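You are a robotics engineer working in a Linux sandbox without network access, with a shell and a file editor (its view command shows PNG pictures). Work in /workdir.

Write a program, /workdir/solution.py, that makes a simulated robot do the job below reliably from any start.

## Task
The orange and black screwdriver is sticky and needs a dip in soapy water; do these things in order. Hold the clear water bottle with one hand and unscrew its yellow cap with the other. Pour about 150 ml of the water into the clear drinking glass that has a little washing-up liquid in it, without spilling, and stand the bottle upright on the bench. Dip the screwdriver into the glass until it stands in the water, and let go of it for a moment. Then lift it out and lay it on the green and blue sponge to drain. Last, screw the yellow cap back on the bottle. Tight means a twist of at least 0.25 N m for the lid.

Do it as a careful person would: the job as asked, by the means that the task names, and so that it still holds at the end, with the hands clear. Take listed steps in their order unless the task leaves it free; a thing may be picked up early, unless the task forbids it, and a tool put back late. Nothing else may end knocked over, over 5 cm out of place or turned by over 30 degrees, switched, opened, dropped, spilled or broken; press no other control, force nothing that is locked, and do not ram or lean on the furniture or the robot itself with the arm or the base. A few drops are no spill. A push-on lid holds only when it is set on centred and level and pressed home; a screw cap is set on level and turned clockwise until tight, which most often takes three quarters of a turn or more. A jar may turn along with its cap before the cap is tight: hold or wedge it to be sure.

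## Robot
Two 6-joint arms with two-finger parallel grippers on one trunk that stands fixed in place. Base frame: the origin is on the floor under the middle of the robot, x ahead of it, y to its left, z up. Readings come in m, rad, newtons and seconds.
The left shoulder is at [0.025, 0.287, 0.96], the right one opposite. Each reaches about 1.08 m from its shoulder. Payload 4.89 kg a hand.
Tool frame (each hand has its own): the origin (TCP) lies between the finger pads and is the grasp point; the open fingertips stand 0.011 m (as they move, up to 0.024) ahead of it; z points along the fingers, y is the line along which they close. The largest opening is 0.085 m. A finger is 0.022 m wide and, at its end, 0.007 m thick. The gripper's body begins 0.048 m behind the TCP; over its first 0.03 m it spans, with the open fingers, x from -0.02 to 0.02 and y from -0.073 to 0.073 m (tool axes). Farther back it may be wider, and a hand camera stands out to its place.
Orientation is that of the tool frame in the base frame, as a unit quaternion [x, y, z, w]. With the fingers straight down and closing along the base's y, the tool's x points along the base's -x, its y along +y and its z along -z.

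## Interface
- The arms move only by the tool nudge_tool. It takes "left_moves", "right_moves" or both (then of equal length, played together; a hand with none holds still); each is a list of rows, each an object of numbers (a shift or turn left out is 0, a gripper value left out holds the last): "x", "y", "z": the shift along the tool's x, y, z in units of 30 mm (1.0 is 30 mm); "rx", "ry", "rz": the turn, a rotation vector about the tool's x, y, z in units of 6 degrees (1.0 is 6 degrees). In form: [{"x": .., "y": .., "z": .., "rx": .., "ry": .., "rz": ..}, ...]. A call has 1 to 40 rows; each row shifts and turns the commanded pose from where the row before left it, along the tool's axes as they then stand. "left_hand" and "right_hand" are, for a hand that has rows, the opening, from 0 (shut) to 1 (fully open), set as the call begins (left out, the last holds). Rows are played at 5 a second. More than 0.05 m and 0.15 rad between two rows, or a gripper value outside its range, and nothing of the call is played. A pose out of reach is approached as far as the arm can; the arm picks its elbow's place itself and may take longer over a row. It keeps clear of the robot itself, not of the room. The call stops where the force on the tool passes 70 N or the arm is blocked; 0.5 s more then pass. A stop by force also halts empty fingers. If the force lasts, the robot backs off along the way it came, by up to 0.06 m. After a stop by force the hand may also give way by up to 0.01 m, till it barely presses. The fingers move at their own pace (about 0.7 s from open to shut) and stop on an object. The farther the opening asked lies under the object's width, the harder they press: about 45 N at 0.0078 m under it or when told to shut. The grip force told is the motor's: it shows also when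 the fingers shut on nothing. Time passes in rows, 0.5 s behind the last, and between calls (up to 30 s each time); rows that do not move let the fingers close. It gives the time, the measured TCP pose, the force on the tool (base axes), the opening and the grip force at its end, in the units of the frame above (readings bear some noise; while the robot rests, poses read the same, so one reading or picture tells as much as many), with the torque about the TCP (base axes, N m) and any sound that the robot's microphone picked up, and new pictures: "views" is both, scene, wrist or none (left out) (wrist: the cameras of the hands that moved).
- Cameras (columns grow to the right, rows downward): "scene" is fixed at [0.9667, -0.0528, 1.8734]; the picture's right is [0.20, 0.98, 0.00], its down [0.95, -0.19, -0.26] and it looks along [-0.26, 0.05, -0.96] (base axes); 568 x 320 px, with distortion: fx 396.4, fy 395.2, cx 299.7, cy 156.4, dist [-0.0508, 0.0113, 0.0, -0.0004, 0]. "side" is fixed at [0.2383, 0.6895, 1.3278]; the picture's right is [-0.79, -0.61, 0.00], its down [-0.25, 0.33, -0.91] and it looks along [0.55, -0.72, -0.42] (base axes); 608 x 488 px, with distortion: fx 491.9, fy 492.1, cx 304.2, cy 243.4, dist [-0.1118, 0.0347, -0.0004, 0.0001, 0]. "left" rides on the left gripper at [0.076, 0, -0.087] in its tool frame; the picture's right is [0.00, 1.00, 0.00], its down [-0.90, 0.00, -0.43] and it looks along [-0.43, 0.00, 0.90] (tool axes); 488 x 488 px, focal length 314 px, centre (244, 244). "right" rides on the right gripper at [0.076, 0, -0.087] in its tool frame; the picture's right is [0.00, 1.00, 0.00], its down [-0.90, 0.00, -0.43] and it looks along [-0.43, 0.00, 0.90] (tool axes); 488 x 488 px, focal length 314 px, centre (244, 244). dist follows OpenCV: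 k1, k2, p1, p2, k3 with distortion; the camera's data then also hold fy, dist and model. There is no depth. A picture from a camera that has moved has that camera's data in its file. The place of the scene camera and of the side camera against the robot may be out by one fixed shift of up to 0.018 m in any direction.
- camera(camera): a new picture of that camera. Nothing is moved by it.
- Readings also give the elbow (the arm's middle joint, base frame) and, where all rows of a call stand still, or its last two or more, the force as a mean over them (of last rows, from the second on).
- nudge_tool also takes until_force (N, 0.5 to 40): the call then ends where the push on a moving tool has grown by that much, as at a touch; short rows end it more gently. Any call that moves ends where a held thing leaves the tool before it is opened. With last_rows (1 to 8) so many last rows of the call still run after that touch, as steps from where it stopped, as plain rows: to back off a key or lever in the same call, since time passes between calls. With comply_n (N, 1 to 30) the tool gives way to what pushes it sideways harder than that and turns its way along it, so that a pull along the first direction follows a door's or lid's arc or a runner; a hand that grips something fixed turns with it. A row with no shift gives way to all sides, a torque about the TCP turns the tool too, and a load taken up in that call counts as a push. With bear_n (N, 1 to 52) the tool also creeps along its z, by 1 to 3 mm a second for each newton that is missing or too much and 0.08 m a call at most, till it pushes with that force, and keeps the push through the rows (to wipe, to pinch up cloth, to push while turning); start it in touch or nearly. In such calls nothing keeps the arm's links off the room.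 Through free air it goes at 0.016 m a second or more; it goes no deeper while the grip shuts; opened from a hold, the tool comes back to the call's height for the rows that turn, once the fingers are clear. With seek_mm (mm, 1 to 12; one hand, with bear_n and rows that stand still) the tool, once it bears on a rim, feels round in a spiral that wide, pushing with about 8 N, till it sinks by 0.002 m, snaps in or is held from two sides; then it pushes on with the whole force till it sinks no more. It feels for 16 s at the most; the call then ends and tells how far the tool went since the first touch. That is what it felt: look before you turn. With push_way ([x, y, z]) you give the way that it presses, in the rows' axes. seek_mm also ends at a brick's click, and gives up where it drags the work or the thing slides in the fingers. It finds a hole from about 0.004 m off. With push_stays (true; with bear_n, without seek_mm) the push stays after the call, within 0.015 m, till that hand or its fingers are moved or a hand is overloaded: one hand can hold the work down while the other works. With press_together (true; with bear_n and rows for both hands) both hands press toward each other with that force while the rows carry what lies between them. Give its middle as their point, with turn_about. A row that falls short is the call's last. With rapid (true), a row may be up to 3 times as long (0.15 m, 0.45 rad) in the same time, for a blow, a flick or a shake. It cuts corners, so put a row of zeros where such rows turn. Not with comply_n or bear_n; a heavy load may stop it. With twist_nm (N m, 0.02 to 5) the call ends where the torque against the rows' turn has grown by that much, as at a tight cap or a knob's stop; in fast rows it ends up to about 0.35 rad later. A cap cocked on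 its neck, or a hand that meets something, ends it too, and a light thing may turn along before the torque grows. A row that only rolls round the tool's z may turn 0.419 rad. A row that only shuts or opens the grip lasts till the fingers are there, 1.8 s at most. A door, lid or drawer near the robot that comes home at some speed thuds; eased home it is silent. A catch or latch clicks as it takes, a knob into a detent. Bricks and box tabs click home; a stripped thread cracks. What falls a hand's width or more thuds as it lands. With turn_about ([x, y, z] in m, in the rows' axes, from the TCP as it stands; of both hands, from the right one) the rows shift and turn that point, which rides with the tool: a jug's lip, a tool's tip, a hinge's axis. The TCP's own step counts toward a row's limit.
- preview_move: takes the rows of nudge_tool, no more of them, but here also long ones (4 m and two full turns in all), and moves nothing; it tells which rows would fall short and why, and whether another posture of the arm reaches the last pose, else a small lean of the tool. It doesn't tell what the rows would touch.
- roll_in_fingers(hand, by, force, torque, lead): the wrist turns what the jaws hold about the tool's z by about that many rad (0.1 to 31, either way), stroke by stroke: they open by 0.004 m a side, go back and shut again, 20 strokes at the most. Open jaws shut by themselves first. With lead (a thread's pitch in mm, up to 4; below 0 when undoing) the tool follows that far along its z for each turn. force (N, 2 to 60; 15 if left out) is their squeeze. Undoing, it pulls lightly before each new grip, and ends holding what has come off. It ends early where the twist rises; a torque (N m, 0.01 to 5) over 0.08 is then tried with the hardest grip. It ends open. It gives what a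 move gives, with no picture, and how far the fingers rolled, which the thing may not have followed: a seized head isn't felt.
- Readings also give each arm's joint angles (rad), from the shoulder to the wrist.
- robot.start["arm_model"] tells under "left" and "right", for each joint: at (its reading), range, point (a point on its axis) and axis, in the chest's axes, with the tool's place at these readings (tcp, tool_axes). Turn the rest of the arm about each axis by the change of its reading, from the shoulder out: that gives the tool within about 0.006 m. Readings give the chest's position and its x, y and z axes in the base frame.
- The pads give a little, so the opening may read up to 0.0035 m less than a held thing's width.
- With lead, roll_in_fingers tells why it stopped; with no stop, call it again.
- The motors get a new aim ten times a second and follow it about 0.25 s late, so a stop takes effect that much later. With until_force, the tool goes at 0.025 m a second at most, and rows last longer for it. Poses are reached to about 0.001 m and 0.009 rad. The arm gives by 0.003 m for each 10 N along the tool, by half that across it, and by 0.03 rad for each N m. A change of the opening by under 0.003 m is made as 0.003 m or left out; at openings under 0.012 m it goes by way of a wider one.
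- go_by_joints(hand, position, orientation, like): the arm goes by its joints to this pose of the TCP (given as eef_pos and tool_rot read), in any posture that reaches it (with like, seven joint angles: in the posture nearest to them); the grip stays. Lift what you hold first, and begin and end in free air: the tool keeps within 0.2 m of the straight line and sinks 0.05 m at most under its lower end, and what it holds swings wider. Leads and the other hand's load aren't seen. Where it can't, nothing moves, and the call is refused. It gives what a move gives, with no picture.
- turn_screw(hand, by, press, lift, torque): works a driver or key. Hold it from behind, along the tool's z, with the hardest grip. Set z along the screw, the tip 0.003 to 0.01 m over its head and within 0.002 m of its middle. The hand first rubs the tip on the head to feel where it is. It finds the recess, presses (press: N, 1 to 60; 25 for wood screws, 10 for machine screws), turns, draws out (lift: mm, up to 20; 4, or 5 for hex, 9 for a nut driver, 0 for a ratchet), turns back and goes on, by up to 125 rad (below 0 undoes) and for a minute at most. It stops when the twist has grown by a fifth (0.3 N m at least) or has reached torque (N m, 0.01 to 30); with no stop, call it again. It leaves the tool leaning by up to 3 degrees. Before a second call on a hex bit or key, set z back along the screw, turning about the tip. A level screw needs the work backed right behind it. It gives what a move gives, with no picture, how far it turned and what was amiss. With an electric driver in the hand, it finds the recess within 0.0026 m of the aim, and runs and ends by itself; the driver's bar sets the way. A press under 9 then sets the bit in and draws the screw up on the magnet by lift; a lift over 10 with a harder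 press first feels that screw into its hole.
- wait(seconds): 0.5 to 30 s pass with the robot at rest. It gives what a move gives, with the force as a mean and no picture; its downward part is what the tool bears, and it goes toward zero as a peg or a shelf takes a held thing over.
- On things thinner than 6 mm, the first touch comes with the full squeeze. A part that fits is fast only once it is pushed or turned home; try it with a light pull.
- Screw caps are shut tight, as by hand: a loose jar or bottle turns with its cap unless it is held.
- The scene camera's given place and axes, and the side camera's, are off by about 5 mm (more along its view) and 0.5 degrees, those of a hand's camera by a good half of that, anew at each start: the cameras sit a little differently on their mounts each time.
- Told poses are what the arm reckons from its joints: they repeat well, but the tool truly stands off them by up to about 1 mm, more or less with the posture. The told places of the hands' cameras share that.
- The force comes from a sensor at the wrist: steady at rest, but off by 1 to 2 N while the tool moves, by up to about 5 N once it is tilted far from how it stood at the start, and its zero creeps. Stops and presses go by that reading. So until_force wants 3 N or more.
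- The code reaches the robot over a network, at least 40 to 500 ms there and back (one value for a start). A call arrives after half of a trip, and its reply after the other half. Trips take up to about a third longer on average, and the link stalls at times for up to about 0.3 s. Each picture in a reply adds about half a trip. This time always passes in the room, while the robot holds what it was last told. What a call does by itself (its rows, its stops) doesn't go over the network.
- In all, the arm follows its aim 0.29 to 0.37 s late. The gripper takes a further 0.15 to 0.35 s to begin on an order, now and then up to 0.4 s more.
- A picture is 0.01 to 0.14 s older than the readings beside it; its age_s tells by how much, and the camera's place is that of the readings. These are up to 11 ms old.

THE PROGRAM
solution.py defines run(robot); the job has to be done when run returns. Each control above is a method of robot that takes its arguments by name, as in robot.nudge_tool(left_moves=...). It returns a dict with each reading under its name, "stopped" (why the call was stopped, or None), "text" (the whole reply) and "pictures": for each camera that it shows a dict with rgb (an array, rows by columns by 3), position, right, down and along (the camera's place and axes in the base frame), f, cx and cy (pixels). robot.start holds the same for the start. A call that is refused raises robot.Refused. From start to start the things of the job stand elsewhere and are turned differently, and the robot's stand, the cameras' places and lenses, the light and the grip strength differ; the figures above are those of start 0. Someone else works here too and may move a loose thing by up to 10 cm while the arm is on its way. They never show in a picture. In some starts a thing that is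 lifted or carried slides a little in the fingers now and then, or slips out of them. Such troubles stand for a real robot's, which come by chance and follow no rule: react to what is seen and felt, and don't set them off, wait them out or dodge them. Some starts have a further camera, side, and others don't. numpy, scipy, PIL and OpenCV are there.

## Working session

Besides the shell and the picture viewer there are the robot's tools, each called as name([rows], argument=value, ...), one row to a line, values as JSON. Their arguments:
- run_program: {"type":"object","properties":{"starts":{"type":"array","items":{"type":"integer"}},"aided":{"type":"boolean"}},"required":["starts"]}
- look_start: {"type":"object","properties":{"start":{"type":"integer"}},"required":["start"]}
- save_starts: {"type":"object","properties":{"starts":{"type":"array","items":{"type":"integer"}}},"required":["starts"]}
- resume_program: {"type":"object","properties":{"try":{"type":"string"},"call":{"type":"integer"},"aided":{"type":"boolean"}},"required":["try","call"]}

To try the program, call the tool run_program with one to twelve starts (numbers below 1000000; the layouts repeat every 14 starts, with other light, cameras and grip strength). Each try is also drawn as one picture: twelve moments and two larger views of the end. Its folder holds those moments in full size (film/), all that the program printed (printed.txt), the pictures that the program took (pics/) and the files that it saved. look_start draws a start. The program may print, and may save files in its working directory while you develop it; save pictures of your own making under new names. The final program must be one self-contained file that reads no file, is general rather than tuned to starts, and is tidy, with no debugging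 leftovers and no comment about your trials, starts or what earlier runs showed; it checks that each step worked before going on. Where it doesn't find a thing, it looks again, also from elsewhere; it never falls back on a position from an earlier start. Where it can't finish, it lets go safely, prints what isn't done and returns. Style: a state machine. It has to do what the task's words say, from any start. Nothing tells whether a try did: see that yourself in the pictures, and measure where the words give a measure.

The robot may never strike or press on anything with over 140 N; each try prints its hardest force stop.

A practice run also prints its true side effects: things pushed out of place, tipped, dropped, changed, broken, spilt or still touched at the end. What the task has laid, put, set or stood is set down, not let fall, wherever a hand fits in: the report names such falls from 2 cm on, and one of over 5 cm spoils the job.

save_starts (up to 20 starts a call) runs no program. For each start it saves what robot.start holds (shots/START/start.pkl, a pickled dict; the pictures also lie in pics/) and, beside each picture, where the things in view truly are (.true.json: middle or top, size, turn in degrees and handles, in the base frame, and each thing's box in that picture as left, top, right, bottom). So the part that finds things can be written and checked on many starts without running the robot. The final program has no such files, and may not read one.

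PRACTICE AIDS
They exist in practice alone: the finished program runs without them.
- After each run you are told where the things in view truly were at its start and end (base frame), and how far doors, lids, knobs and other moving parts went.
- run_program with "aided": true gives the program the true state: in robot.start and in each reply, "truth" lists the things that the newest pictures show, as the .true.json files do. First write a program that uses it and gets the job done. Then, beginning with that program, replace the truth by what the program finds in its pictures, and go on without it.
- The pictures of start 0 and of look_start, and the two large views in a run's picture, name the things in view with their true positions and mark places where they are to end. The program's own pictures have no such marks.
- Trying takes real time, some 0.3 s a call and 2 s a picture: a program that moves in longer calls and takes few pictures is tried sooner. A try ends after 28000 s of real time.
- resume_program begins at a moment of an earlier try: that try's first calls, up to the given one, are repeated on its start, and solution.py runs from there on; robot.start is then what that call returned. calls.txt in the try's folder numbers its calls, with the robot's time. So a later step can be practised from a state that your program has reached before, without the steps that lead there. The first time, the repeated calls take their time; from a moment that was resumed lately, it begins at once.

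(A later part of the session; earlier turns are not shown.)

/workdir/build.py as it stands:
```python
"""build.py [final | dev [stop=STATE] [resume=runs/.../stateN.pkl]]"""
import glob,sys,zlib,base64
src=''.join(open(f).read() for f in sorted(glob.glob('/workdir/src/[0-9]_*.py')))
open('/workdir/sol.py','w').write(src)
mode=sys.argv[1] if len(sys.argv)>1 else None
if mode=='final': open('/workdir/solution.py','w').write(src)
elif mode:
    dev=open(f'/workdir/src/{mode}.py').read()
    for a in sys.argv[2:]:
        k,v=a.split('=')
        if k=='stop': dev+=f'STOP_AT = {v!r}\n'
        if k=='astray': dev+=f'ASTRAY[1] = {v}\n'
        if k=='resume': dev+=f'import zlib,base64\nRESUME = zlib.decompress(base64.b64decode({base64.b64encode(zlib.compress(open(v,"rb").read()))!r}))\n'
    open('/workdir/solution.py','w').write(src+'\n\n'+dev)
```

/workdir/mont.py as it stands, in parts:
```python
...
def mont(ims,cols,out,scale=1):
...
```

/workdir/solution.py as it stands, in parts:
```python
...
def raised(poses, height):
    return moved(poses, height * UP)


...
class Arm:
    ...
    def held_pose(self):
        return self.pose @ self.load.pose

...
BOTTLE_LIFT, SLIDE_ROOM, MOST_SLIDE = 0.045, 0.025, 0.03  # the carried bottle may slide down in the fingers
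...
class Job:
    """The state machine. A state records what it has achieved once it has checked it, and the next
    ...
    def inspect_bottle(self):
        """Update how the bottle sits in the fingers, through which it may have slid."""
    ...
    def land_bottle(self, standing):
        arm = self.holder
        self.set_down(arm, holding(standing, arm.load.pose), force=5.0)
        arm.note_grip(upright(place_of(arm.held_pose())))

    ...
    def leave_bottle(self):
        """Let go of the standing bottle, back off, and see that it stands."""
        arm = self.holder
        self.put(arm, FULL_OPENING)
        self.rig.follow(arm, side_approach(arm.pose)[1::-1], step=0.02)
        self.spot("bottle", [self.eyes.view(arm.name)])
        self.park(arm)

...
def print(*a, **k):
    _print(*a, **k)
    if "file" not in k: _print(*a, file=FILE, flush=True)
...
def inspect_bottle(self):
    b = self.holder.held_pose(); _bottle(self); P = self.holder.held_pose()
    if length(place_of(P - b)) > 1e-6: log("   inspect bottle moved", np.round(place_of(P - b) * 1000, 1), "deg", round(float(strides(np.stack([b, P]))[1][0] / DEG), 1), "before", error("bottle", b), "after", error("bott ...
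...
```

```bash
cd /workdir && sed -n 292,516p src/4_job.py
```

```text
        return self.eyes.view(arm.name)

    def inspect(self, arm, views=()):
        """Update how the held cap or screwdriver sits in the fingers, where it may have slid or swung."""
        views = [*views, self.eyes.view(arm.name)]
        name, placed, (ahead, across, along) = arm.load.name, arm.held_pose(), arm.pose[:3, :3].T
        marks, moves, angles = self.appearance(name)[1], shifts(ahead, along), [0.0]
        if name == "driver":
            swing = 10 * np.concatenate([np.cross(across, place_of(placed - arm.pose)), across])
            moves, angles = np.vstack([shifts(ahead, 0.5 * along), swing]), [0.0, -0.25, 0.25, -0.5, 0.5]
        sighting = fit(views, marks, placed, moves)
        if sighting.quality < SURE:
            for slide, angle in itertools.product(np.arange(-2, 3) * 0.013, angles):
                slip = pose(np.zeros(3), np.array([math.sin(angle), 0.0, math.cos(angle)]), AHEAD)
                other = fit(views, marks, backed(arm.pose @ slip @ arm.load.pose, slide), moves)
                sighting = max(sighting, other, key=lambda each: each.quality)
        seen = sighting.quality > SURE - 0.1
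        if seen and (name == "driver" or length(place_of(sighting.pose - placed)) > 0.003):
            arm.note_grip(sighting.pose)
        return seen

    def inspect_bottle(self):
        """Update how the bottle sits in the fingers, through which it may have slid."""
        arm, band = self.holder, np.ptp(RING[:, 0]) + self.capped * CAP_HEIGHT
        slide = bottle_slide(self.eyes.view(arm.name), arm.held_pose(), band)
        if abs(slide) > 0.005:
            arm.note_grip(backed(arm.held_pose(), slide))
        if length(place_of(arm.load.pose - BOTTLE_GRIP)) > MOST_SLIDE or arm.opening < arm.load.width - 0.004:
            self.slipped = True

    def overview(self):
        """Views of the whole bench from above, by each hand that is free, each time from other places."""
        height, shift = ((0.43, 0.0), (0.38, 0.06), (0.47, -0.05))[self.overviews % 3]
        self.overviews += 1
        views = []
        free = [arm for arm in self.rig.arms if arm.load is None]
        for arm in free:
            self.rig.fingers(arm, FULL_OPENING)
            for y in (0.37, 0.1) if len(free) == 2 else (0.37, 0.1, -0.12):
                with suppress(Setback):
                    place = on_bench([0.68 - max(0.0, -y), (y + shift) * arm.side], height)
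                    self.go(arm, pose(place, -UP, -AHEAD), False)
                    views.append(self.eyes.view(arm.name))
            self.park(arm)
        return views

    # ---- finding the things

    def survey(self):
        views = self.overview()
        for arm in self.rig.arms:
            self.eyes.calibrate(arm.name, views)
        scene = self.eyes.view("scene")
        self.missing, sights, errors = {}, [], []
        for name in ("bottle", "glass", "sponge", "driver"):
            guesses, marks, moves = self.appearance(name)
            found = locate(views + [scene], guesses, marks, moves)
            if found is None:
                self.missing[name] = None
                continue
            self.things[name] = found
            seen = locate([scene], guesses, marks, moves, found)
            if seen is not None and length(place_of(found - seen)) < 0.03:
                ray = place_of(found) - scene.place
                sights += [[1, 0, -ray[0] / ray[2]], [0, 1, -ray[1] / ray[2]]]
                errors += list(place_of(found - seen)[:2])
        if self.missing:
            raise Setback("not found: " + ", ".join(self.missing))
        sights = np.reshape(sights, (-1, 3))
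        self.eyes.correct("scene", [], np.linalg.solve(sights.T @ sights + 0.02 * np.eye(3), sights.T @ errors))
        self.bench.chart(views)
        if self.things["bottle"][1, 3] < min(self.things["glass"][1, 3], -0.15):
            self.capper, self.holder = self.rig.arms

    def search(self):
        """Look for what has fallen or was not where it should be: near its last place, then anywhere."""
        views = self.overview() + [self.eyes.view("scene")]
        for name, last in list(self.missing.items()):
            found = self.find_driver(views, last) if name == "driver" else locate(views, *self.appearance(name), last)
            if found is not None:
                self.things[name] = found
                del self.missing[name]
        if self.missing:
            self.missing = dict.fromkeys(self.missing)
            raise Setback("not found: " + ", ".join(self.missing))

    def find_driver(self, views, last):
        """The screwdriver may lie on the bench or on the sponge, or stand in the glass."""
        for rest in dict.fromkeys([self.driver_rest, "bench", "sponge", "glass"]):
            found = locate(views, *self.driver_appearance(rest), last if rest == self.driver_rest else None)
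            if found is not None and (rest == "glass" or self.over_sponge(found) == (rest == "sponge")):
                self.driver_rest = rest
                return found
        return None

    # ---- the bottle and its cap

    def hold_bottle(self):
        """Take the bottle from the side, leaving the room over it to the other hand."""
        arm = self.holder
        self.park(self.capper)
        self.glance()
        place = place_of(self.things["bottle"])
        overhead = np.array([[*place + height * UP, 0.11] for height in (0.37, 0.48)])
        paths = side_approach(holding(upright(place, around(36)), BOTTLE_GRIP))
        crowding = shunning(arm.balls(arm.solve(paths[:, -1], True), FULL_OPENING, None), self.cap_room())
        plan = self.plan(arm, paths, FULL_OPENING, crowding, postures=[True], near=["bottle"],
                         others=np.vstack([overhead, self.capper.balls_now()]))
        self.reach_for("bottle", plan, FULL_OPENING)
        self.grasp_bottle()

    def cap_room(self):
        """Spheres that the capping hand will sweep when it takes the cap from the bench."""
        plan = None
        if "cap" in self.things:
            paths, costs = cap_pick(self.things["cap"])
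            plan = self.bench.plan(self.capper, False, paths, 0.06, None, ["cap", "bench", "clutter"], NO_BALLS, costs)
        return NO_BALLS if plan is None else plan.balls

    def grasp_bottle(self):
        arm, self.steady, self.slipped = self.holder, False, False
        self.grasp(arm, "bottle", 0.061, FULL_OPENING)
        arm.note_grip(upright(place_of(arm.held_pose())))

    def steady_bottle(self):
        """Have the held bottle stand where the other hand can work on its cap."""
        arm = self.holder
        self.park(self.capper)
        plan = self.plan_bottle_stand()
        if not np.allclose(plan.path[1], arm.pose, atol=0.02):
            self.carry_bottle(plan)
            if self.slipped:
                return self.leave_bottle()
            self.put(arm, 0.075)
            self.grasp_bottle()
        self.steady = True

    def plan_bottle_stand(self):
        """A place for the held bottle that both hands reach and that leaves room for the later steps."""
        arm, here, cap_room = self.holder, self.holder.held_pose(), self.cap_room()
        needed = np.vstack([cap_room, self.driver_room()])
        spots = np.vstack([on_bench(place_of(here)), self.bench.spots()])
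        body = carried(upright(spots), balls_along(BOTTLE))
        costs = (0.5 * np.exp(-self.bench.gaps(body, ["bench"])[:, 3:].min(axis=1) / 0.02)
                 + 3 * np.exp(-gaps_between(body, needed).min(axis=1) / 0.02) + length(spots - spots[0]))
        best = None
        for index in np.argsort(costs):
            if best is not None and costs[index] > best.risk:
                break
            capping = cap_approach(spots[index] + CAP_SEAT * UP)
            above = self.bench.plan(self.capper, False, capping, 0.06, others=NO_BALLS)
            if above is not None:
                tools = holding(upright(spots[index], bearing(here[:3, 0]) + around(24)), arm.load.pose)
                leaving = side_approach(tools)[:, 1::-1]
                paths = np.concatenate([course(raised(tools, BOTTLE_LIFT), tools), leaving], axis=1)
                steadying = arm.balls(arm.solve(tools, arm.flipped), arm.opening, None)
                crowding = 4 * shunning(steadying, above.balls) + shunning(steadying, cap_room)
                carrying = 0.5 * (np.arange(24) + index > 0)
                plan = self.bench.plan(arm, arm.flipped, paths, FULL_OPENING, arm.load, ["bench"], NO_BALLS,
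                                       costs[index] + above.risk + crowding + carrying)
                best = safest([best, plan])
        if best is None:
            raise Setback("there is no place to stand the bottle")
        return best

    def lift_bottle(self):
        """Have the bottle clear of the bench. If it slips as it is lifted, leave it there to be taken anew."""
        arm, before = self.holder, self.holder.held_pose()
        height = before[2, 3] - BENCH
        self.rig.follow(arm, raised(arm.pose, max(0.0, BOTTLE_LIFT - height)), step=0.01)
        self.inspect_bottle()
        if self.slipped and height < 0.005:
            self.land_bottle(before)
            self.leave_bottle()
            raise Setback("the bottle slipped as it was lifted")

    def land_bottle(self, standing):
        arm = self.holder
        self.set_down(arm, holding(standing, arm.load.pose), force=5.0)
        arm.note_grip(upright(place_of(arm.held_pose())))

    def carry_bottle(self, plan):
        arm = self.holder
        standing = plan.path[1] @ arm.load.pose
        self.lift_bottle()
        self.go(arm, raised(holding(standing, arm.load.pose), BOTTLE_LIFT))
        self.inspect_bottle()
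        self.land_bottle(standing)

    def above_neck(self):
        """Bring the capping hand over the held bottle; gives the pose in which it grips a seated cap.

        The neck is sighted from opposite sides, which cancels the camera's error.
        """
        arm, holder, planned = self.capper, self.holder, self.holder.held_pose()
        if arm.load is None:
            self.rig.fingers(arm, 0.06)
        with self.bench.supposing("bottle", planned):
            plan = self.plan(arm, cap_approach(place_of(planned) + CAP_SEAT * UP), 0.06, near=["bottle"],
                             others=holder.balls(holder.joints, holder.opening, None))
        self.go(arm, plan.path[0], plan.flipped)
        first = self.sight_neck()
        self.rig.follow(arm, moved(plan.path[:3], place_of(first - planned)), turn=0.14)
        second = self.sight_neck()
        if length(place_of(second - first)) > 0.008:
            raise Setback("the two sightings of the neck do not agree")
        holder.note_grip(upright(place_of(first + second) / 2))
        return moved(plan.path[-1], place_of(holder.held_pose() - planned))

    def sight_neck(self):
        views = self.past_others("bottle", [self.eyes.view(self.capper.name)])
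        found = locate(views, self.appearance("bottle")[0], self.neck_marks(), SLIDING, self.holder.held_pose())
        if found is None or length(place_of(found - self.holder.held_pose())) > 0.03:
            raise Setback("the neck of the bottle is not to be seen")
        return found

    def unscrew(self):
        arm = self.capper
        self.rig.follow(arm, self.above_neck(), step=0.015)
        reply = self.rig.call("roll_in_fingers", hand=arm.name, by=-14, force=40, torque=1.5, lead=-3)
        if "come off" not in (reply["stopped"] or "") or not 0.024 < arm.opening < 0.038:
            self.rig.release(arm, 0.06)
            self.rig.follow(arm, raised(arm.pose, 0.06))
            raise Setback("the cap has not come off")
        self.capped, self.jammed, self.turned, self.opened = False, False, 0.0, True
```

```bash
cd /workdir && python3 build.py dev resume=runs/035_start221/state39.pkl && cat >> solution.py <<'EOF'
_run = Job.run
def _first(self):
    before = raised(self.holder.held_pose(), -BOTTLE_LIFT)
    self.inspect_bottle()
    print("slipped", self.slipped)
    if self.slipped:
        self.land_bottle(before)
        self.leave_bottle()
    _run(self)
Job.run = _first
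STOP_AT = "TAKE_DRIVER"
EOF
python3 -m py_compile solution.py && grep -n "BOTTLE_LIFT\b.*=" src/*.py | head -3
```

```text
src/3_bench.py:157:BOTTLE_LIFT, SLIDE_ROOM, MOST_SLIDE = 0.045, 0.025, 0.03  # the carried bottle may slide down in the fingers
src/4_job.py:446:                paths = np.concatenate([course(raised(tools, BOTTLE_LIFT), tools), leaving], axis=1)
src/4_job.py:461:        self.rig.follow(arm, raised(arm.pose, max(0.0, BOTTLE_LIFT - height)), step=0.01)
```

resume_program(try="034_start221", call=42, aided=true)

```text
start 221: the program ran to its end; ended at 325 s after 102 calls; force stops 0; side effects: none; picture: runs/036_start221/film.png
truly, at the start (base frame, m): water bottle middle [0.714, 0.102, 0.856], turned -109.0 degrees; drinking glass middle [0.851, -0.066, 0.805], turned -5.0 degrees; repair bench top top [1.01, -0.02, 0.75], turned 0.0 degrees; cross screwdriver middle [0.857, -0.336, 0.765], turned -139.0 degrees; sponge middle [0.701, 0.351, 0.766]; lid middle [0.714, 0.102, 0.96], turned -110.0 degrees
truly, at the end (base frame, m): water bottle middle [0.69, 0.118, 0.856], turned -91.0 degrees; drinking glass middle [0.851, -0.066, 0.805], turned -5.0 degrees; repair bench top top [1.01, -0.02, 0.75], turned 0.0 degrees; cross screwdriver middle [0.857, -0.336, 0.765], turned -139.0 degrees; sponge middle [0.701, 0.351, 0.766]
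truly, parts that move: echo mix knob turns from 0 (shut) to 270 (open) degrees: 0 at the start, 0 to 0 on the way, 0 at the end; echo time knob turns from 0 (shut) to 270 (open) degrees: 0 at the start, 0 to 0 on the way, 0 at the end
slipped True
HOLD_BOTTLE
POUR
STAND_BOTTLE
TAKE_DRIVER
```

```bash
cd /workdir && head -50 runs/036_start221/log.txt | cut -c1-220; grep level runs/036_start221/log.txt | tail -4
```

```text
   view 0 left OFF held bottle [ 2. -1. 43.] tilt 3 vs 0
   inspect bottle moved [  0.2  -0.1 -45.1] deg 0.0 before err [ 1.7 -0.9 42.7] tilt 3 after err [ 1.8 -1.  -2.4] tilt 3
slipped True
   #41 t=135.2 nudge_tool left {'left_moves': 5, 'until_force': 6.0} [0.7123 0.1031 0.9099] F [-4.   0.8 -5.1] w 0.0581 
   #42 t=138.8 nudge_tool left {'left_moves': 23, 'until_force': 5.0} [0.7129 0.1031 0.8888] F [-3.3  0.4 -3.8] w 0.0581 stopped in row 14 (left hand): the force on the tool changed by as much as was asked; the commanded
   #43 t=140.9 nudge_tool left {'left_moves': 1, 'left_hand': 1.0} [0.7128 0.1031 0.8888] F [-3.7  0.7 -0.4] w 0.0851 
   #44 t=144.5 nudge_tool left {'left_moves': 13} [0.6001 0.1675 1.0391] F [-3.9  0.6 -1. ] w 0.0851 
   view 1 left
   locate q [0.82]
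   spot bottle [0.7131 0.0987 0.75  ] moved [-1.8 -0.9  0. ] err [-1.9  1.7  0.5] tilt 0
   #46 t=148.2 nudge_tool left {'left_moves': 11} [0.6205 0.4403 1.1694] F [-3.   1.8  0.3] w 0.0851 
HOLD_BOTTLE
   view 2 scene
   #48 t=149.7 nudge_tool left {'left_moves': 1, 'left_hand': 1.0} [0.6206 0.44   1.1694] F [-3.2  1.9  0.3] w 0.0851 
   #49 t=153.1 nudge_tool left {'left_moves': 12} [0.5998 0.1633 0.9953] F [-3.8  0.4 -0.7] w 0.0851 
   view 3 left
   locate q [0.83]
   spot bottle [0.7128 0.0985 0.75  ] moved [-0.3 -0.2  0. ] err [-2.2  1.5  0.5] tilt 0
   #51 t=158.1 nudge_tool left {'left_moves': 8, 'until_force': 7} [0.6653 0.1256 0.9447] F [-4.   0.7 -0.4] w 0.0851 
   view 4 left
   locate q [0.72]
   spot bottle [0.7137 0.0983 0.75  ] moved [ 0.9 -0.2  0. ] err [-1.3  1.3  0.5] tilt 0
   #53 t=164.0 nudge_tool left {'left_moves': 10, 'until_force': 7} [0.714  0.0981 0.8453] F [-3.8  0.9 -0.7] w 0.0851 
   #54 t=166.4 nudge_tool left {'left_moves': 1, 'left_hand': 0.0} [0.714  0.098  0.8453] F [-4.   1.1 -0.8] w 0.0578 
 after HOLD_BOTTLE #54 cpu 1 {'glass': [0.851, -0.065], 'sponge': [0.703, 0.354], 'driver': [0.937, -0.267], 'cap': [0.846, -0.519]}
POUR
   view 5 scene
   #56 t=169.1 nudge_tool left {'left_moves': 7} [0.7143 0.0987 0.8902] F [-4.2  0.3 -4.9] w 0.0578 
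   view 6 left
   #58 t=173.6 nudge_tool left {'left_moves': 15} [0.8516 0.0618 0.8908] F [-4.1  2.  -3.4] w 0.0578 
   #59 t=175.2 nudge_tool right {'right_moves': 1, 'right_hand': 1.0} [ 0.5162 -0.4406  1.1677] F [ 0.4 -0.8 -0.3] w 0.0851 
   #60 t=179.7 nudge_tool right {'right_moves': 17} [ 0.8156 -0.1263  0.9291] F [-2.4  0.2 -0.1] w 0.0851 
   view 7 right
   locate q [0.81]
   spot glass [ 0.8508 -0.0674  0.75  ] moved [-0.6 -2.4  0. ] err [-0.2 -1.4  0. ] tilt 0
   view 8 left
   #63 t=185.1 nudge_tool left {'left_moves': 18} [0.8517 0.0296 0.8738] F [-4.3  2.  -4.3] w 0.0578 
   #64 t=187.8 wait right {'seconds': 2.0} [ 0.8157 -0.1268  0.9294] F [-2.5  0.3 -0.2] w 0.0851 
   #65 t=189.8 nudge_tool left {'left_moves': 5} [0.8508 0.0377 0.8815] F [-4.8  1.8 -4.8] w 0.0578 
   #66 t=192.0 wait right {'seconds': 1.5} [ 0.8157 -0.1268  0.9294] F [-2.3  0.1  0.1] w 0.0851 
   view 9 left
   view 10 right
   level 0.0180 ml 0 tilt 37.0
   locate q [0.83]
   #69 t=196.6 nudge_tool left {'left_moves': 14} [0.8514 0.0525 0.8689] F [-4.1  2.1 -4.4] w 0.0578 
   #70 t=199.3 wait right {'seconds': 2.0} [ 0.8157 -0.1268  0.9294] F [-2.2  0.1  0.2] w 0.0851 
   #71 t=201.3 nudge_tool left {'left_moves': 5} [0.8513 0.0467 0.8616] F [-4.4  2.2 -4.2] w 0.0578 
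   #72 t=203.5 wait right {'seconds': 1.5} [ 0.8157 -0.1268  0.9294] F [-2.2  0.   0.2] w 0.0851 
   view 11 left
   view 12 right
   level 0.0605 ml 122 tilt 77.8
   level 0.0605 ml 122 tilt 77.0
   level 0.0675 ml 144 tilt 78.3
   level 0.0680 ml 146 tilt 78.0
```

```bash
cd /workdir && python3 build.py final && python3 -m py_compile solution.py && awk 'length>120' solution.py | wc -l && grep -n -i "pickle\|open(\|truth\|debug\|start [0-9]\|trial" solution.py; cp -r src src_bak_1520; cp solution.py solution_1520.py.bak; tail -3 solution.py; python3 -m pyflakes solution.py 2>&1 | head
```

```text
0

def run(robot):
    Job(robot).run()
python3.13: No module named pyflakes
```

run_program(starts=[224,225,226,227,228,229,230,231,232,233,234,235])

```text
start 224: the program ran to its end; ended at 564 s after 228 calls; force stops 0; side effects: none; picture: runs/037_start224/film.png
truly, at the start (base frame, m): water bottle middle [0.816, 0.039, 0.856], turned 134.0 degrees; drinking glass middle [0.871, -0.215, 0.805], turned -4.0 degrees; repair bench top top [1.01, -0.07, 0.75], turned 0.0 degrees; cross screwdriver middle [0.737, -0.384, 0.765], turned 3.0 degrees; sponge middle [0.849, 0.367, 0.766]; lid middle [0.816, 0.039, 0.96], turned 134.0 degrees
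truly, at the end (base frame, m): water bottle middle [0.69, -0.201, 0.856], turned 106.0 degrees; drinking glass middle [0.871, -0.215, 0.805], turned -4.0 degrees; repair bench top top [1.01, -0.07, 0.75], turned 0.0 degrees; cross screwdriver middle [0.841, 0.398, 0.793], turned 94.0 degrees; sponge middle [0.849, 0.367, 0.766]; lid middle [0.69, -0.201, 0.96], turned -10.0 degrees
truly, parts that move: tape stop key slides from 0 (shut) to 4 (open) mm: -0 at the start, -0 to -0 on the way, -0 at the end; pedal power switch slides from 0 (shut) to 12 (open) mm: 0 at the start, 0 to 0 on the way, 0 at the end; pedal footswitch slides from 0 (shut) to 3 (open) mm: -0 at the start, -0 to -0 on the way, -0 at the end; dock copy key slides from 0 (shut) to 3 (open) mm: -0 at the start, -0 to -0 on the way, -0 at the end; tape rewind key slides from 0 (shut) to 4 (open) mm: -0 at the start, -0 to -0 on the way, -0 at the end; tape play key slides from 0 (shut) to 4 (open) mm: -0 at the start, -0 to -0 on the way, -0 at the end; tape record key slides from 0 (shut) to 4 (open) mm: -0 at the start, -0 to -0 on the way, -0 at the end; tape volume knob turns from 0 (shut) to 270 (open) degrees: 0 at the start, 0 to 0 on the way, 0 at the end
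SURVEY
HOLD_BOTTLE
STEADY_BOTTLE
UNSCREW
PUT_CAP_DOWN
POUR
STAND_BOTTLE
TAKE_DRIVER
DIP
TAKE_DRIVER
DRAIN
HOLD_BOTTLE
  setback: go_by_joints was refused: it found no way there; nothing moved
HOLD_BOTTLE
STEADY_BOTTLE
TAKE_CAP
SCREW_ON
CLEAR_HANDS
Done, with about 149 ml poured.

start 225: the program ran to its end; ended at 604 s after 230 calls; force stops 0; side effects: none; picture: runs/037_start225/film.png
truly, at the start (base frame, m): water bottle middle [0.719, 0.374, 0.856], turned -88.0 degrees; drinking glass middle [0.722, 0.049, 0.805], turned 94.0 degrees; repair bench top top [0.96, 0.03, 0.75], turned 0.0 degrees; cross screwdriver middle [0.733, -0.352, 0.765], turned -94.0 degrees; sponge middle [0.614, 0.402, 0.766]; lid middle [0.719, 0.374, 0.96], turned -88.0 degrees
truly, at the end (base frame, m): water bottle middle [0.639, -0.241, 0.856], turned -170.0 degrees; drinking glass middle [0.722, 0.049, 0.805], turned 94.0 degrees; repair bench top top [0.96, 0.03, 0.75], turned 0.0 degrees; cross screwdriver middle [0.618, 0.438, 0.795], turned 74.0 degrees; sponge middle [0.614, 0.402, 0.766]; lid middle [0.639, -0.241, 0.96], turned -32.0 degrees
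truly, parts that move: tape stop key slides from 0 (shut) to 4 (open) mm: -0 at the start, -0 to -0 on the way, -0 at the end; tape rewind key slides from 0 (shut) to 4 (open) mm: -0 at the start, -0 to -0 on the way, -0 at the end; tape volume knob turns from 0 (shut) to 270 (open) degrees: 0 at the start, 0 to 0 on the way, 0 at the end; tape play key slides from 0 (shut) to 4 (open) mm: -0 at the start, -0 to -0 on the way, -0 at the end; tape record key slides from 0 (shut) to 4 (open) mm: -0 at the start, -0 to -0 on the way, -0 at the end; dock copy key slides from 0 (shut) to 3 (open) mm: -0 at the start, -0 to -0 on the way, -0 at the end; pedal footswitch slides from 0 (shut) to 3 (open) mm: -0 at the start, -0 to -0 on the way, -0 at the end; echo time knob turns from 0 (shut) to 270 (open) degrees: 0 at the start, 0 to 0 on the way, 0 at the end
SURVEY
HOLD_BOTTLE
STEADY_BOTTLE
UNSCREW
PUT_CAP_DOWN
POUR
STAND_BOTTLE
TAKE_DRIVER
DIP
TAKE_DRIVER
DRAIN
HOLD_BOTTLE
STEADY_BOTTLE
TAKE_CAP
SCREW_ON
CLEAR_HANDS
Done, with about 152 ml poured.

start 226: the program ran to its end; ended at 486 s after 223 calls; force stops 0; side effects: none; picture: runs/037_start226/film.png
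truly, at the start (base frame, m): water bottle middle [0.765, 0.049, 0.856], turned -13.0 degrees; drinking glass middle [0.661, -0.035, 0.805], turned 100.0 degrees; repair bench top top [0.96, -0.02, 0.75], turned 0.0 degrees; cross screwdriver middle [0.779, -0.346, 0.765], turned -5.0 degrees; sponge middle [0.675, 0.251, 0.766]; lid middle [0.765, 0.049, 0.96], turned -13.0 degrees
truly, at the end (base frame, m): water bottle middle [0.752, 0.055, 0.856], turned -17.0 degrees; drinking glass middle [0.661, -0.035, 0.805], turned 100.0 degrees; repair bench top top [0.96, -0.02, 0.75], turned 0.0 degrees; cross screwdriver middle [0.701, 0.277, 0.796], turned 34.0 degrees; sponge middle [0.675, 0.251, 0.766]
truly, parts that move: tape stop key slides from 0 (shut) to 4 (open) mm: -0 at the start, -0 to -0 on the way, -0 at the end; echo time knob turns from 0 (shut) to 270 (open) degrees: 0 at the start, 0 to 0 on the way, 0 at the end; tape rewind key slides from 0 (shut) to 4 (open) mm: -0 at the start, -0 to -0 on the way, -0 at the end; tape volume knob turns from 0 (shut) to 270 (open) degrees: 0 at the start, 0 to 0 on the way, 0 at the end; tape play key slides from 0 (shut) to 4 (open) mm: -0 at the start, -0 to -0 on the way, -0 at the end
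SURVEY
HOLD_BOTTLE
STEADY_BOTTLE
UNSCREW
PUT_CAP_DOWN
POUR
STAND_BOTTLE
TAKE_DRIVER
DIP
TAKE_DRIVER
DRAIN
HOLD_BOTTLE
STEADY_BOTTLE
TAKE_CAP
SCREW_ON
CLEAR_HANDS
Done, with about 146 ml poured.

start 227: the program ran to its end; ended at 498 s after 230 calls; force stops 0; side effects: none; picture: runs/037_start227/film.png
truly, at the start (base frame, m): water bottle middle [0.673, 0.114, 0.856], turned 173.0 degrees; drinking glass middle [0.795, 0.015, 0.805], turned 122.0 degrees; repair bench top top [0.96, -0.07, 0.75], turned 0.0 degrees; cross screwdriver middle [0.67, -0.482, 0.765], turned 61.0 degrees; sponge middle [0.778, 0.366, 0.766]; lid middle [0.673, 0.114, 0.96], turned 173.0 degrees
truly, at the end (base frame, m): water bottle middle [0.638, -0.361, 0.856], turned 158.0 degrees; drinking glass middle [0.795, 0.015, 0.805], turned 122.0 degrees; repair bench top top [0.96, -0.07, 0.75], turned 0.0 degrees; cross screwdriver middle [0.75, 0.384, 0.796], turned 150.0 degrees; sponge middle [0.778, 0.366, 0.766]; lid middle [0.638, -0.361, 0.96], turned -38.0 degrees
truly, parts that move: tape rewind key slides from 0 (shut) to 4 (open) mm: -0 at the start, -0 to -0 on the way, -0 at the end; tape play key slides from 0 (shut) to 4 (open) mm: -0 at the start, -0 to -0 on the way, -0 at the end; tape stop key slides from 0 (shut) to 4 (open) mm: -0 at the start, -0 to -0 on the way, -0 at the end; tape volume knob turns from 0 (shut) to 270 (open) degrees: 0 at the start, 0 to 0 on the way, 0 at the end; pedal power switch slides from 0 (shut) to 12 (open) mm: 0 at the start, 0 to 0 on the way, 0 at the end; pedal footswitch slides from 0 (shut) to 3 (open) mm: -0 at the start, -0 to -0 on the way, -0 at the end; echo mix knob turns from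 0 (shut) to 270 (open) degrees: 0 at the start, 0 to 0 on the way, 0 at the end; echo time knob turns from 0 (shut) to 270 (open) degrees: 0 at the start, 0 to 0 on the way, 0 at the end
SURVEY
HOLD_BOTTLE
STEADY_BOTTLE
UNSCREW
PUT_CAP_DOWN
POUR
STAND_BOTTLE
TAKE_DRIVER
DIP
TAKE_DRIVER
DRAIN
HOLD_BOTTLE
STEADY_BOTTLE
TAKE_CAP
SCREW_ON
CLEAR_HANDS
Done, with about 146 ml poured.

start 228: the program ran to its end; ended at 494 s after 217 calls; force stops 0; side effects: none; picture: runs/037_start228/film.png
truly, at the start (base frame, m): water bottle middle [0.613, -0.12, 0.856], turned -134.0 degrees; drinking glass middle [0.801, -0.139, 0.805], turned 172.0 degrees; repair bench top top [0.96, -0.07, 0.75], turned 0.0 degrees; cross screwdriver middle [0.847, -0.401, 0.765], turned -92.0 degrees; sponge middle [0.755, 0.381, 0.766]; lid middle [0.613, -0.12, 0.96], turned -134.0 degrees
truly, at the end (base frame, m): water bottle middle [0.802, -0.014, 0.856], turned -84.0 degrees; drinking glass middle [0.801, -0.139, 0.805], turned 172.0 degrees; repair bench top top [0.96, -0.07, 0.75], turned 0.0 degrees; cross screwdriver middle [0.736, 0.406, 0.795], turned 126.0 degrees; sponge middle [0.755, 0.381, 0.766]
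truly, parts that move: tape rewind key slides from 0 (shut) to 4 (open) mm: -0 at the start, -0 to -0 on the way, -0 at the end; tape play key slides from 0 (shut) to 4 (open) mm: -0 at the start, -0 to -0 on the way, -0 at the end; tape stop key slides from 0 (shut) to 4 (open) mm: -0 at the start, -0 to -0 on the way, -0 at the end; echo time knob turns from 0 (shut) to 270 (open) degrees: 0 at the start, 0 to 0 on the way, 0 at the end; dock copy key slides from 0 (shut) to 3 (open) mm: -0 at the start, -0 to -0 on the way, -0 at the end; lead test key slides from 0 (shut) to 3 (open) mm: -0 at the start, -0 to -0 on the way, -0 at the end; tape record key slides from 0 (shut) to 4 (open) mm: -0 at the start, -0 to -0 on the way, -0 at the end; tape volume knob turns from 0 (shut) to 270 (open) degrees: 0 at the start, 0 to 0 on the way, 0 at the end
SURVEY
HOLD_BOTTLE
STEADY_BOTTLE
UNSCREW
PUT_CAP_DOWN
POUR
STAND_BOTTLE
TAKE_DRIVER
DIP
TAKE_DRIVER
DRAIN
HOLD_BOTTLE
STEADY_BOTTLE
TAKE_CAP
SCREW_ON
CLEAR_HANDS
Done, with about 150 ml poured.

start 229: the program ran to its end; ended at 527 s after 236 calls; force stops 0; side effects: none; picture: runs/037_start229/film.png
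truly, at the start (base frame, m): water bottle middle [0.824, 0.109, 0.856], turned 145.0 degrees; drinking glass middle [0.881, -0.206, 0.805], turned 40.0 degrees; repair bench top top [1.01, -0.07, 0.75], turned 0.0 degrees; cross screwdriver middle [0.782, -0.572, 0.765], turned 157.0 degrees; sponge middle [0.772, 0.256, 0.766]; lid middle [0.824, 0.109, 0.96], turned 145.0 degrees
truly, at the end (base frame, m): water bottle middle [0.686, -0.12, 0.856], turned 116.0 degrees; drinking glass middle [0.881, -0.206, 0.805], turned 40.0 degrees; repair bench top top [1.01, -0.07, 0.75], turned 0.0 degrees; cross screwdriver middle [0.782, 0.228, 0.794], turned -78.0 degrees; sponge middle [0.772, 0.256, 0.766]; lid middle [0.686, -0.12, 0.96], turned -48.0 degrees
truly, parts that move: tape stop key slides from 0 (shut) to 4 (open) mm: -0 at the start, -0 to -0 on the way, -0 at the end; tape rewind key slides from 0 (shut) to 4 (open) mm: -0 at the start, -0 to -0 on the way, -0 at the end; tape volume knob turns from 0 (shut) to 270 (open) degrees: 0 at the start, 0 to 0 on the way, 0 at the end; pedal footswitch slides from 0 (shut) to 3 (open) mm: -0 at the start, -0 to -0 on the way, -0 at the end; pedal power switch slides from 0 (shut) to 12 (open) mm: 0 at the start, 0 to 0 on the way, 0 at the end; echo mix knob turns from 0 (shut) to 270 (open) degrees: 0 at the start, 0 to 0 on the way, 0 at the end; echo time knob turns from 0 (shut) to 270 (open) degrees: 0 at the start, 0 to 0 on the way, 0 at the end; dock copy key slides from 0 (shut) to 3 (open) mm: -0 at the start, -0 to -0 on the way, -0 at the end
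SURVEY
HOLD_BOTTLE
STEADY_BOTTLE
UNSCREW
PUT_CAP_DOWN
POUR
STAND_BOTTLE
TAKE_DRIVER
DIP
TAKE_DRIVER
DRAIN
HOLD_BOTTLE
STEADY_BOTTLE
TAKE_CAP
SCREW_ON
CLEAR_HANDS
Done, with about 154 ml poured.

start 230: the program ran to its end; ended at 506 s after 236 calls; force stops 0; side effects: none; picture: runs/037_start230/film.png
truly, at the start (base frame, m): water bottle middle [0.606, 0.185, 0.856], turned 91.0 degrees; drinking glass middle [0.756, -0.038, 0.805], turned -110.0 degrees; repair bench top top [0.96, -0.02, 0.75], turned 0.0 degrees; cross screwdriver middle [0.66, -0.378, 0.765], turned 152.0 degrees; sponge middle [0.77, 0.517, 0.766]; lid middle [0.606, 0.185, 0.96], turned 91.0 degrees
truly, at the end (base frame, m): water bottle middle [0.639, -0.121, 0.856], turned 100.0 degrees; drinking glass middle [0.756, -0.038, 0.805], turned -110.0 degrees; repair bench top top [0.96, -0.02, 0.75], turned 0.0 degrees; cross screwdriver middle [0.742, 0.502, 0.795], turned -127.0 degrees; sponge middle [0.77, 0.516, 0.766]; lid middle [0.639, -0.121, 0.96], turned -128.0 degrees
truly, parts that move: tape stop key slides from 0 (shut) to 4 (open) mm: -0 at the start, -0 to -0 on the way, -0 at the end; tape rewind key slides from 0 (shut) to 4 (open) mm: -0 at the start, -0 to -0 on the way, -0 at the end; tape volume knob turns from 0 (shut) to 270 (open) degrees: 0 at the start, 0 to 0 on the way, 0 at the end; pedal footswitch slides from 0 (shut) to 3 (open) mm: -0 at the start, -0 to -0 on the way, -0 at the end; echo time knob turns from 0 (shut) to 270 (open) degrees: 0 at the start, 0 to 0 on the way, 0 at the end; echo mix knob turns from 0 (shut) to 270 (open) degrees: 0 at the start, 0 to 0 on the way, 0 at the end; dock copy key slides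 from 0 (shut) to 3 (open) mm: -0 at the start, -0 to -0 on the way, -0 at the end; tape record key slides from 0 (shut) to 4 (open) mm: -0 at the start, -0 to -0 on the way, -0 at the end
SURVEY
HOLD_BOTTLE
STEADY_BOTTLE
UNSCREW
PUT_CAP_DOWN
POUR
STAND_BOTTLE
TAKE_DRIVER
DIP
TAKE_DRIVER
DRAIN
HOLD_BOTTLE
STEADY_BOTTLE
TAKE_CAP
SCREW_ON
CLEAR_HANDS
Done, with about 154 ml poured.

start 231: the program ran to its end; ended at 518 s after 219 calls; force stops 0; side effects: none; picture: runs/037_start231/film.png
truly, at the start (base frame, m): water bottle middle [0.753, 0.303, 0.856], turned 88.0 degrees; drinking glass middle [0.795, -0.005, 0.805], turned 101.0 degrees; repair bench top top [0.96, -0.02, 0.75], turned 0.0 degrees; cross screwdriver middle [0.699, -0.493, 0.765], turned 61.0 degrees; sponge middle [0.688, 0.502, 0.766]; lid middle [0.753, 0.303, 0.96], turned 88.0 degrees
truly, at the end (base frame, m): water bottle middle [0.64, -0.361, 0.856], turned 61.0 degrees; drinking glass middle [0.795, -0.005, 0.805], turned 101.0 degrees; repair bench top top [0.96, -0.02, 0.75], turned 0.0 degrees; cross screwdriver middle [0.683, 0.471, 0.796], turned -103.0 degrees; sponge middle [0.688, 0.502, 0.766]; lid middle [0.64, -0.361, 0.96], turned -123.0 degrees
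truly, parts that move: tape stop key slides from 0 (shut) to 4 (open) mm: -0 at the start, -0 to -0 on the way, -0 at the end; tape rewind key slides from 0 (shut) to 4 (open) mm: -0 at the start, -0 to -0 on the way, -0 at the end; tape play key slides from 0 (shut) to 4 (open) mm: -0 at the start, -0 to -0 on the way, -0 at the end; tape record key slides from 0 (shut) to 4 (open) mm: -0 at the start, -0 to -0 on the way, -0 at the end; tape volume knob turns from 0 (shut) to 270 (open) degrees: 0 at the start, 0 to 0 on the way, 0 at the end; echo time knob turns from 0 (shut) to 270 (open) degrees: 0 at the start, 0 to 0 on the way, 0 at the end; pedal power switch slides from 0 (shut) to 12 (open) mm: 0 at the start, 0 to 0 on the way, 0 at the end; pedal footswitch slides from 0 (shut) to 3 (open) mm: -0 at the start, -0 to -0 on the way, -0 at the end
SURVEY
HOLD_BOTTLE
STEADY_BOTTLE
UNSCREW
PUT_CAP_DOWN
POUR
STAND_BOTTLE
TAKE_DRIVER
DIP
TAKE_DRIVER
DRAIN
HOLD_BOTTLE
STEADY_BOTTLE
TAKE_CAP
SCREW_ON
CLEAR_HANDS
Done, with about 149 ml poured.

start 232: the program ran to its end; ended at 506 s after 227 calls; force stops 0; side effects: none; picture: runs/037_start232/film.png
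truly, at the start (base frame, m): water bottle middle [0.717, 0.088, 0.856], turned 33.0 degrees; drinking glass middle [0.797, -0.182, 0.805], turned -22.0 degrees; repair bench top top [0.96, -0.02, 0.75], turned 0.0 degrees; cross screwdriver middle [0.753, -0.076, 0.765], turned 168.0 degrees; sponge middle [0.801, 0.425, 0.766]; lid middle [0.717, 0.088, 0.96], turned 33.0 degrees
truly, at the end (base frame, m): water bottle middle [0.639, -0.32, 0.856], turned 15.0 degrees; drinking glass middle [0.797, -0.182, 0.805], turned -22.0 degrees; repair bench top top [0.96, -0.02, 0.75], turned 0.0 degrees; cross screwdriver middle [0.816, 0.449, 0.791], turned 47.0 degrees; sponge middle [0.797, 0.42, 0.766]; lid middle [0.639, -0.32, 0.96], turned -148.0 degrees
truly, parts that move: tape stop key slides from 0 (shut) to 4 (open) mm: -0 at the start, -0 to -0 on the way, -0 at the end; pedal footswitch slides from 0 (shut) to 3 (open) mm: -0 at the start, -0 to -0 on the way, -0 at the end; pedal power switch slides from 0 (shut) to 12 (open) mm: 0 at the start, 0 to 0 on the way, 0 at the end; tape play key slides from 0 (shut) to 4 (open) mm: -0 at the start, -0 to -0 on the way, -0 at the end; tape rewind key slides from 0 (shut) to 4 (open) mm: -0 at the start, -0 to -0 on the way, -0 at the end; tape record key slides from 0 (shut) to 4 (open) mm: -0 at the start, -0 to -0 on the way, -0 at the end; tape volume knob turns from 0 (shut) to 270 (open) degrees: 0 at the start, 0 to 0 on the way, 0 at the end; tape recorder lid turns from 0 (shut) to 100 (open) degrees: -0 at the start, -0 to -0 on the way, -0 at the end
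SURVEY
HOLD_BOTTLE
STEADY_BOTTLE
UNSCREW
PUT_CAP_DOWN
POUR
STAND_BOTTLE
TAKE_DRIVER
DIP
TAKE_DRIVER
DRAIN
HOLD_BOTTLE
STEADY_BOTTLE
TAKE_CAP
SCREW_ON
CLEAR_HANDS
Done, with about 150 ml poured.

start 233: the program ran to its end; ended at 575 s after 231 calls; force stops 0; side effects: none; picture: runs/037_start233/film.png
truly, at the start (base frame, m): water bottle middle [0.779, 0.077, 0.856], turned -174.0 degrees; drinking glass middle [0.79, -0.205, 0.805], turned -164.0 degrees; repair bench top top [0.96, -0.07, 0.75], turned 0.0 degrees; cross screwdriver middle [0.68, -0.339, 0.765], turned -9.0 degrees; sponge middle [0.79, 0.298, 0.766]; lid middle [0.779, 0.077, 0.96], turned -174.0 degrees
truly, at the end (base frame, m): water bottle middle [0.64, -0.159, 0.856], turned -165.0 degrees; drinking glass middle [0.79, -0.205, 0.805], turned -164.0 degrees; repair bench top top [0.96, -0.07, 0.75], turned 0.0 degrees; cross screwdriver middle [0.791, 0.267, 0.794], turned -82.0 degrees; sponge middle [0.79, 0.298, 0.766]; lid middle [0.64, -0.159, 0.96], turned 18.0 degrees
truly, parts that move: tape rewind key slides from 0 (shut) to 4 (open) mm: -0 at the start, -0 to -0 on the way, -0 at the end; tape play key slides from 0 (shut) to 4 (open) mm: -0 at the start, -0 to -0 on the way, -0 at the end; tape stop key slides from 0 (shut) to 4 (open) mm: -0 at the start, -0 to -0 on the way, -0 at the end; tape volume knob turns from 0 (shut) to 270 (open) degrees: 0 at the start, 0 to 0 on the way, 0 at the end; pedal footswitch slides from 0 (shut) to 3 (open) mm: -0 at the start, -0 to -0 on the way, -0 at the end; dock copy key slides from 0 (shut) to 3 (open) mm: -0 at the start, -0 to -0 on the way, -0 at the end; tape record key slides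 from 0 (shut) to 4 (open) mm: -0 at the start, -0 to -0 on the way, -0 at the end; tape recorder lid turns from 0 (shut) to 100 (open) degrees: -0 at the start, -0 to -0 on the way, -0 at the end
SURVEY
HOLD_BOTTLE
STEADY_BOTTLE
UNSCREW
PUT_CAP_DOWN
POUR
STAND_BOTTLE
TAKE_DRIVER
DIP
TAKE_DRIVER
DRAIN
HOLD_BOTTLE
STEADY_BOTTLE
TAKE_CAP
SCREW_ON
CLEAR_HANDS
Done, with about 147 ml poured.

start 234: the program ran to its end; ended at 545 s after 229 calls; force stops 0; side effects: none; picture: runs/037_start234/film.png
truly, at the start (base frame, m): water bottle middle [0.631, 0.225, 0.856], turned -68.0 degrees; drinking glass middle [0.69, -0.219, 0.805], turned -48.0 degrees; repair bench top top [0.96, -0.02, 0.75], turned 0.0 degrees; cross screwdriver middle [0.778, -0.372, 0.765], turned -33.0 degrees; sponge middle [0.727, 0.061, 0.766]; lid middle [0.631, 0.225, 0.96], turned -68.0 degrees
truly, at the end (base frame, m): water bottle middle [0.8, -0.121, 0.856], turned -105.0 degrees; drinking glass middle [0.69, -0.219, 0.805], turned -48.0 degrees; repair bench top top [0.96, -0.02, 0.75], turned 0.0 degrees; cross screwdriver middle [0.734, 0.091, 0.795], turned 79.0 degrees; sponge middle [0.727, 0.061, 0.766]
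truly, parts that move: tape stop key slides from 0 (shut) to 4 (open) mm: -0 at the start, -0 to -0 on the way, -0 at the end; tape rewind key slides from 0 (shut) to 4 (open) mm: -0 at the start, -0 to -0 on the way, -0 at the end; tape volume knob turns from 0 (shut) to 270 (open) degrees: 0 at the start, 0 to 0 on the way, 0 at the end; tape play key slides from 0 (shut) to 4 (open) mm: -0 at the start, -0 to -0 on the way, -0 at the end; pedal power switch slides from 0 (shut) to 12 (open) mm: 0 at the start, 0 to 0 on the way, 0 at the end; pedal footswitch slides from 0 (shut) to 3 (open) mm: -0 at the start, -0 to -0 on the way, -0 at the end; dock copy key slides from 0 (shut) to 3 (open) mm: -0 at the start, -0 to -0 on the way, -0 at the end
SURVEY
HOLD_BOTTLE
STEADY_BOTTLE
UNSCREW
PUT_CAP_DOWN
POUR
STAND_BOTTLE
TAKE_DRIVER
DIP
TAKE_DRIVER
DRAIN
HOLD_BOTTLE
STEADY_BOTTLE
TAKE_CAP
SCREW_ON
CLEAR_HANDS
Done, with about 150 ml poured.

start 235: the program ran to its end; ended at 568 s after 241 calls; force stops 0; side effects: none; picture: runs/037_start235/film.png
truly, at the start (base frame, m): water bottle middle [0.714, 0.102, 0.856], turned -109.0 degrees; drinking glass middle [0.851, -0.066, 0.805], turned -5.0 degrees; repair bench top top [1.01, -0.02, 0.75], turned 0.0 degrees; cross screwdriver middle [0.857, -0.336, 0.765], turned -139.0 degrees; sponge middle [0.701, 0.351, 0.766]; lid middle [0.714, 0.102, 0.96], turned -110.0 degrees
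truly, at the end (base frame, m): water bottle middle [0.686, 0.121, 0.856], turned -105.0 degrees; drinking glass middle [0.851, -0.066, 0.805], turned -5.0 degrees; repair bench top top [1.01, -0.02, 0.75], turned 0.0 degrees; cross screwdriver middle [0.677, 0.341, 0.788], turned -154.0 degrees; sponge middle [0.701, 0.35, 0.766]; lid middle [0.686, 0.121, 0.96], turned 30.0 degrees
truly, parts that move: pedal footswitch slides from 0 (shut) to 3 (open) mm: -0 at the start, -0 to -0 on the way, -0 at the end; echo mix knob turns from 0 (shut) to 270 (open) degrees: 0 at the start, 0 to 0 on the way, 0 at the end; echo time knob turns from 0 (shut) to 270 (open) degrees: 0 at the start, 0 to 0 on the way, 0 at the end; tape rewind key slides from 0 (shut) to 4 (open) mm: -0 at the start, -0 to -0 on the way, -0 at the end; tape play key slides from 0 (shut) to 4 (open) mm: -0 at the start, -0 to -0 on the way, -0 at the end; tape stop key slides from 0 (shut) to 4 (open) mm: -0 at the start, -0 to -0 on the way, -0 at the end; tape record key slides from 0 (shut) to 4 (open) mm: -0 at the start, -0 to -0 on the way, -0 at the end; pedal power switch slides from 0 (shut) to 12 (open) mm: 0 at the start, 0 to 0 on the way, 0 at the end
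SURVEY
HOLD_BOTTLE
STEADY_BOTTLE
UNSCREW
PUT_CAP_DOWN
POUR
STAND_BOTTLE
TAKE_DRIVER
  setback: the driver slipped out of the fingers
SEARCH
TAKE_DRIVER
DIP
TAKE_DRIVER
DRAIN
HOLD_BOTTLE
STEADY_BOTTLE
TAKE_CAP
SCREW_ON
CLEAR_HANDS
Done, with about 150 ml poured.
```

```bash
cd /workdir && ls runs/037_start235/film runs/037_start235/pics | head -100 | tr '\n' ' '; cat mont.py
```

```text
runs/037_start235/film: 00_0s.png 01_23s.png 02_55s.png 03_111s.png 04_142s.png 05_179s.png 06_238s.png 07_289s.png 08_345s.png 09_407s.png 10_512s.png 11_568s.png  runs/037_start235/pics: 000_left.json 000_left.png 000_right.json 000_right.png 000_scene.json 000_scene.png 000_side.json 000_side.png 003_left.json 003_left.png 006_left.json 006_left.png 011_right.json 011_right.png 013_right.json 013_right.png 016_scene.json 016_scene.png 017_scene.json 017_scene.png 022_left.json 022_left.png 025_left.json 025_left.png 032_right.json 032_right.png 035_right.json 035_right.png 040_scene.json 040_scene.png 050_right.json 050_right.png 051_scene.json 051_scene.png 055_left.json 055_left.png 060_right.json 060_right.png 061_left.json 061_left.png 067_left.json 067_left.png 068_right.json 068_right.png 074_left.json 074_left.png 075_right.json 075_right.png 081_left.json 081_left.png 082_right.json 082_right.png 088_left.json 088_left.png 089_right.json 089_right.png 095_left.json 095_left.png 096_right.json 096_right.png 102_left.json 102_left.png 103_right.json 103_right.png 109_left.json 109_left.png 110_right.json 110_right.png 116_left.json 116_left.png 117_right.json 117_right.png 122_left.json 122_left.png 123_right.json 123_right.png 129_left.json 129_left.png 130_right.json 130_right.png 136_left.json 136_left.png 137_right.json 137_right.png 142_left.json import sys,cv2,numpy as np
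def mont(ims,cols,out,scale=1):
    ims=[cv2.imread(i) if isinstance(i,str) else i for i in ims]
    if scale!=1: ims=[cv2.resize(i,None,fx=scale,fy=scale,interpolation=cv2.INTER_CUBIC if scale>1 else cv2.INTER_AREA) for i in ims]
    h=max(i.shape[0] for i in ims);w=max(i.shape[1] for i in ims)
    rows=(len(ims)+cols-1)//cols
    M=np.zeros((rows*h,cols*w,3),np.uint8)
    for k,i in enumerate(ims):
        if i.ndim==2: i=cv2.cvtColor(i,cv2.COLOR_GRAY2BGR)
        M[k//cols*h:k//cols*h+i.shape[0],k%cols*w:k%cols*w+i.shape[1]]=i
    cv2.imwrite(out,M)
if __name__=='__main__':
    mont(sys.argv[4:],int(sys.argv[2]),sys.argv[1],float(sys.argv[3]))
```

```bash
cd /workdir && cat > endm.py <<'EOF'
import sys,glob,cv2,numpy as np
from mont import mont
ims=[]
for d in sorted(glob.glob(f'runs/{sys.argv[1]}_start*')):
    f=sorted(glob.glob(d+'/film/*.png'))[-1]
    i=cv2.imread(f); h,w=i.shape[:2]
    c=i[int(h*.08):int(h*.98), int(w*.30):int(w*.80)]
    c=cv2.resize(c,(400,405),interpolation=cv2.INTER_CUBIC)
    cv2.putText(c,d[-3:],(5,20),0,0.7,(255,255,255),2); ims.append(c)
mont(ims,4,f'v/end_{sys.argv[1]}.png')
EOF
python3 endm.py 037; python3 -c "
import cv2;print(cv2.imread('runs/037_start235/film/11_568s.png').shape)"; ls runs/037_start235/pics/*.png | tail -16 | tr '\n' ' '
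```

```text
(400, 640, 3)
runs/037_start235/pics/217_left.png runs/037_start235/pics/224_left.png runs/037_start235/pics/225_left.png runs/037_start235/pics/233_left.png runs/037_start235/pics/235_scene.png runs/037_start235/pics/239_left.png runs/037_start235/pics/241_left.png runs/037_start235/pics/244_scene.png runs/037_start235/pics/247_right.png runs/037_start235/pics/249_right.png runs/037_start235/pics/256_right.png runs/037_start235/pics/258_right.png runs/037_start235/pics/259_right.png runs/037_start235/pics/271_left.png runs/037_start235/pics/273_scene.png runs/037_start235/pics/274_scene.png 
```

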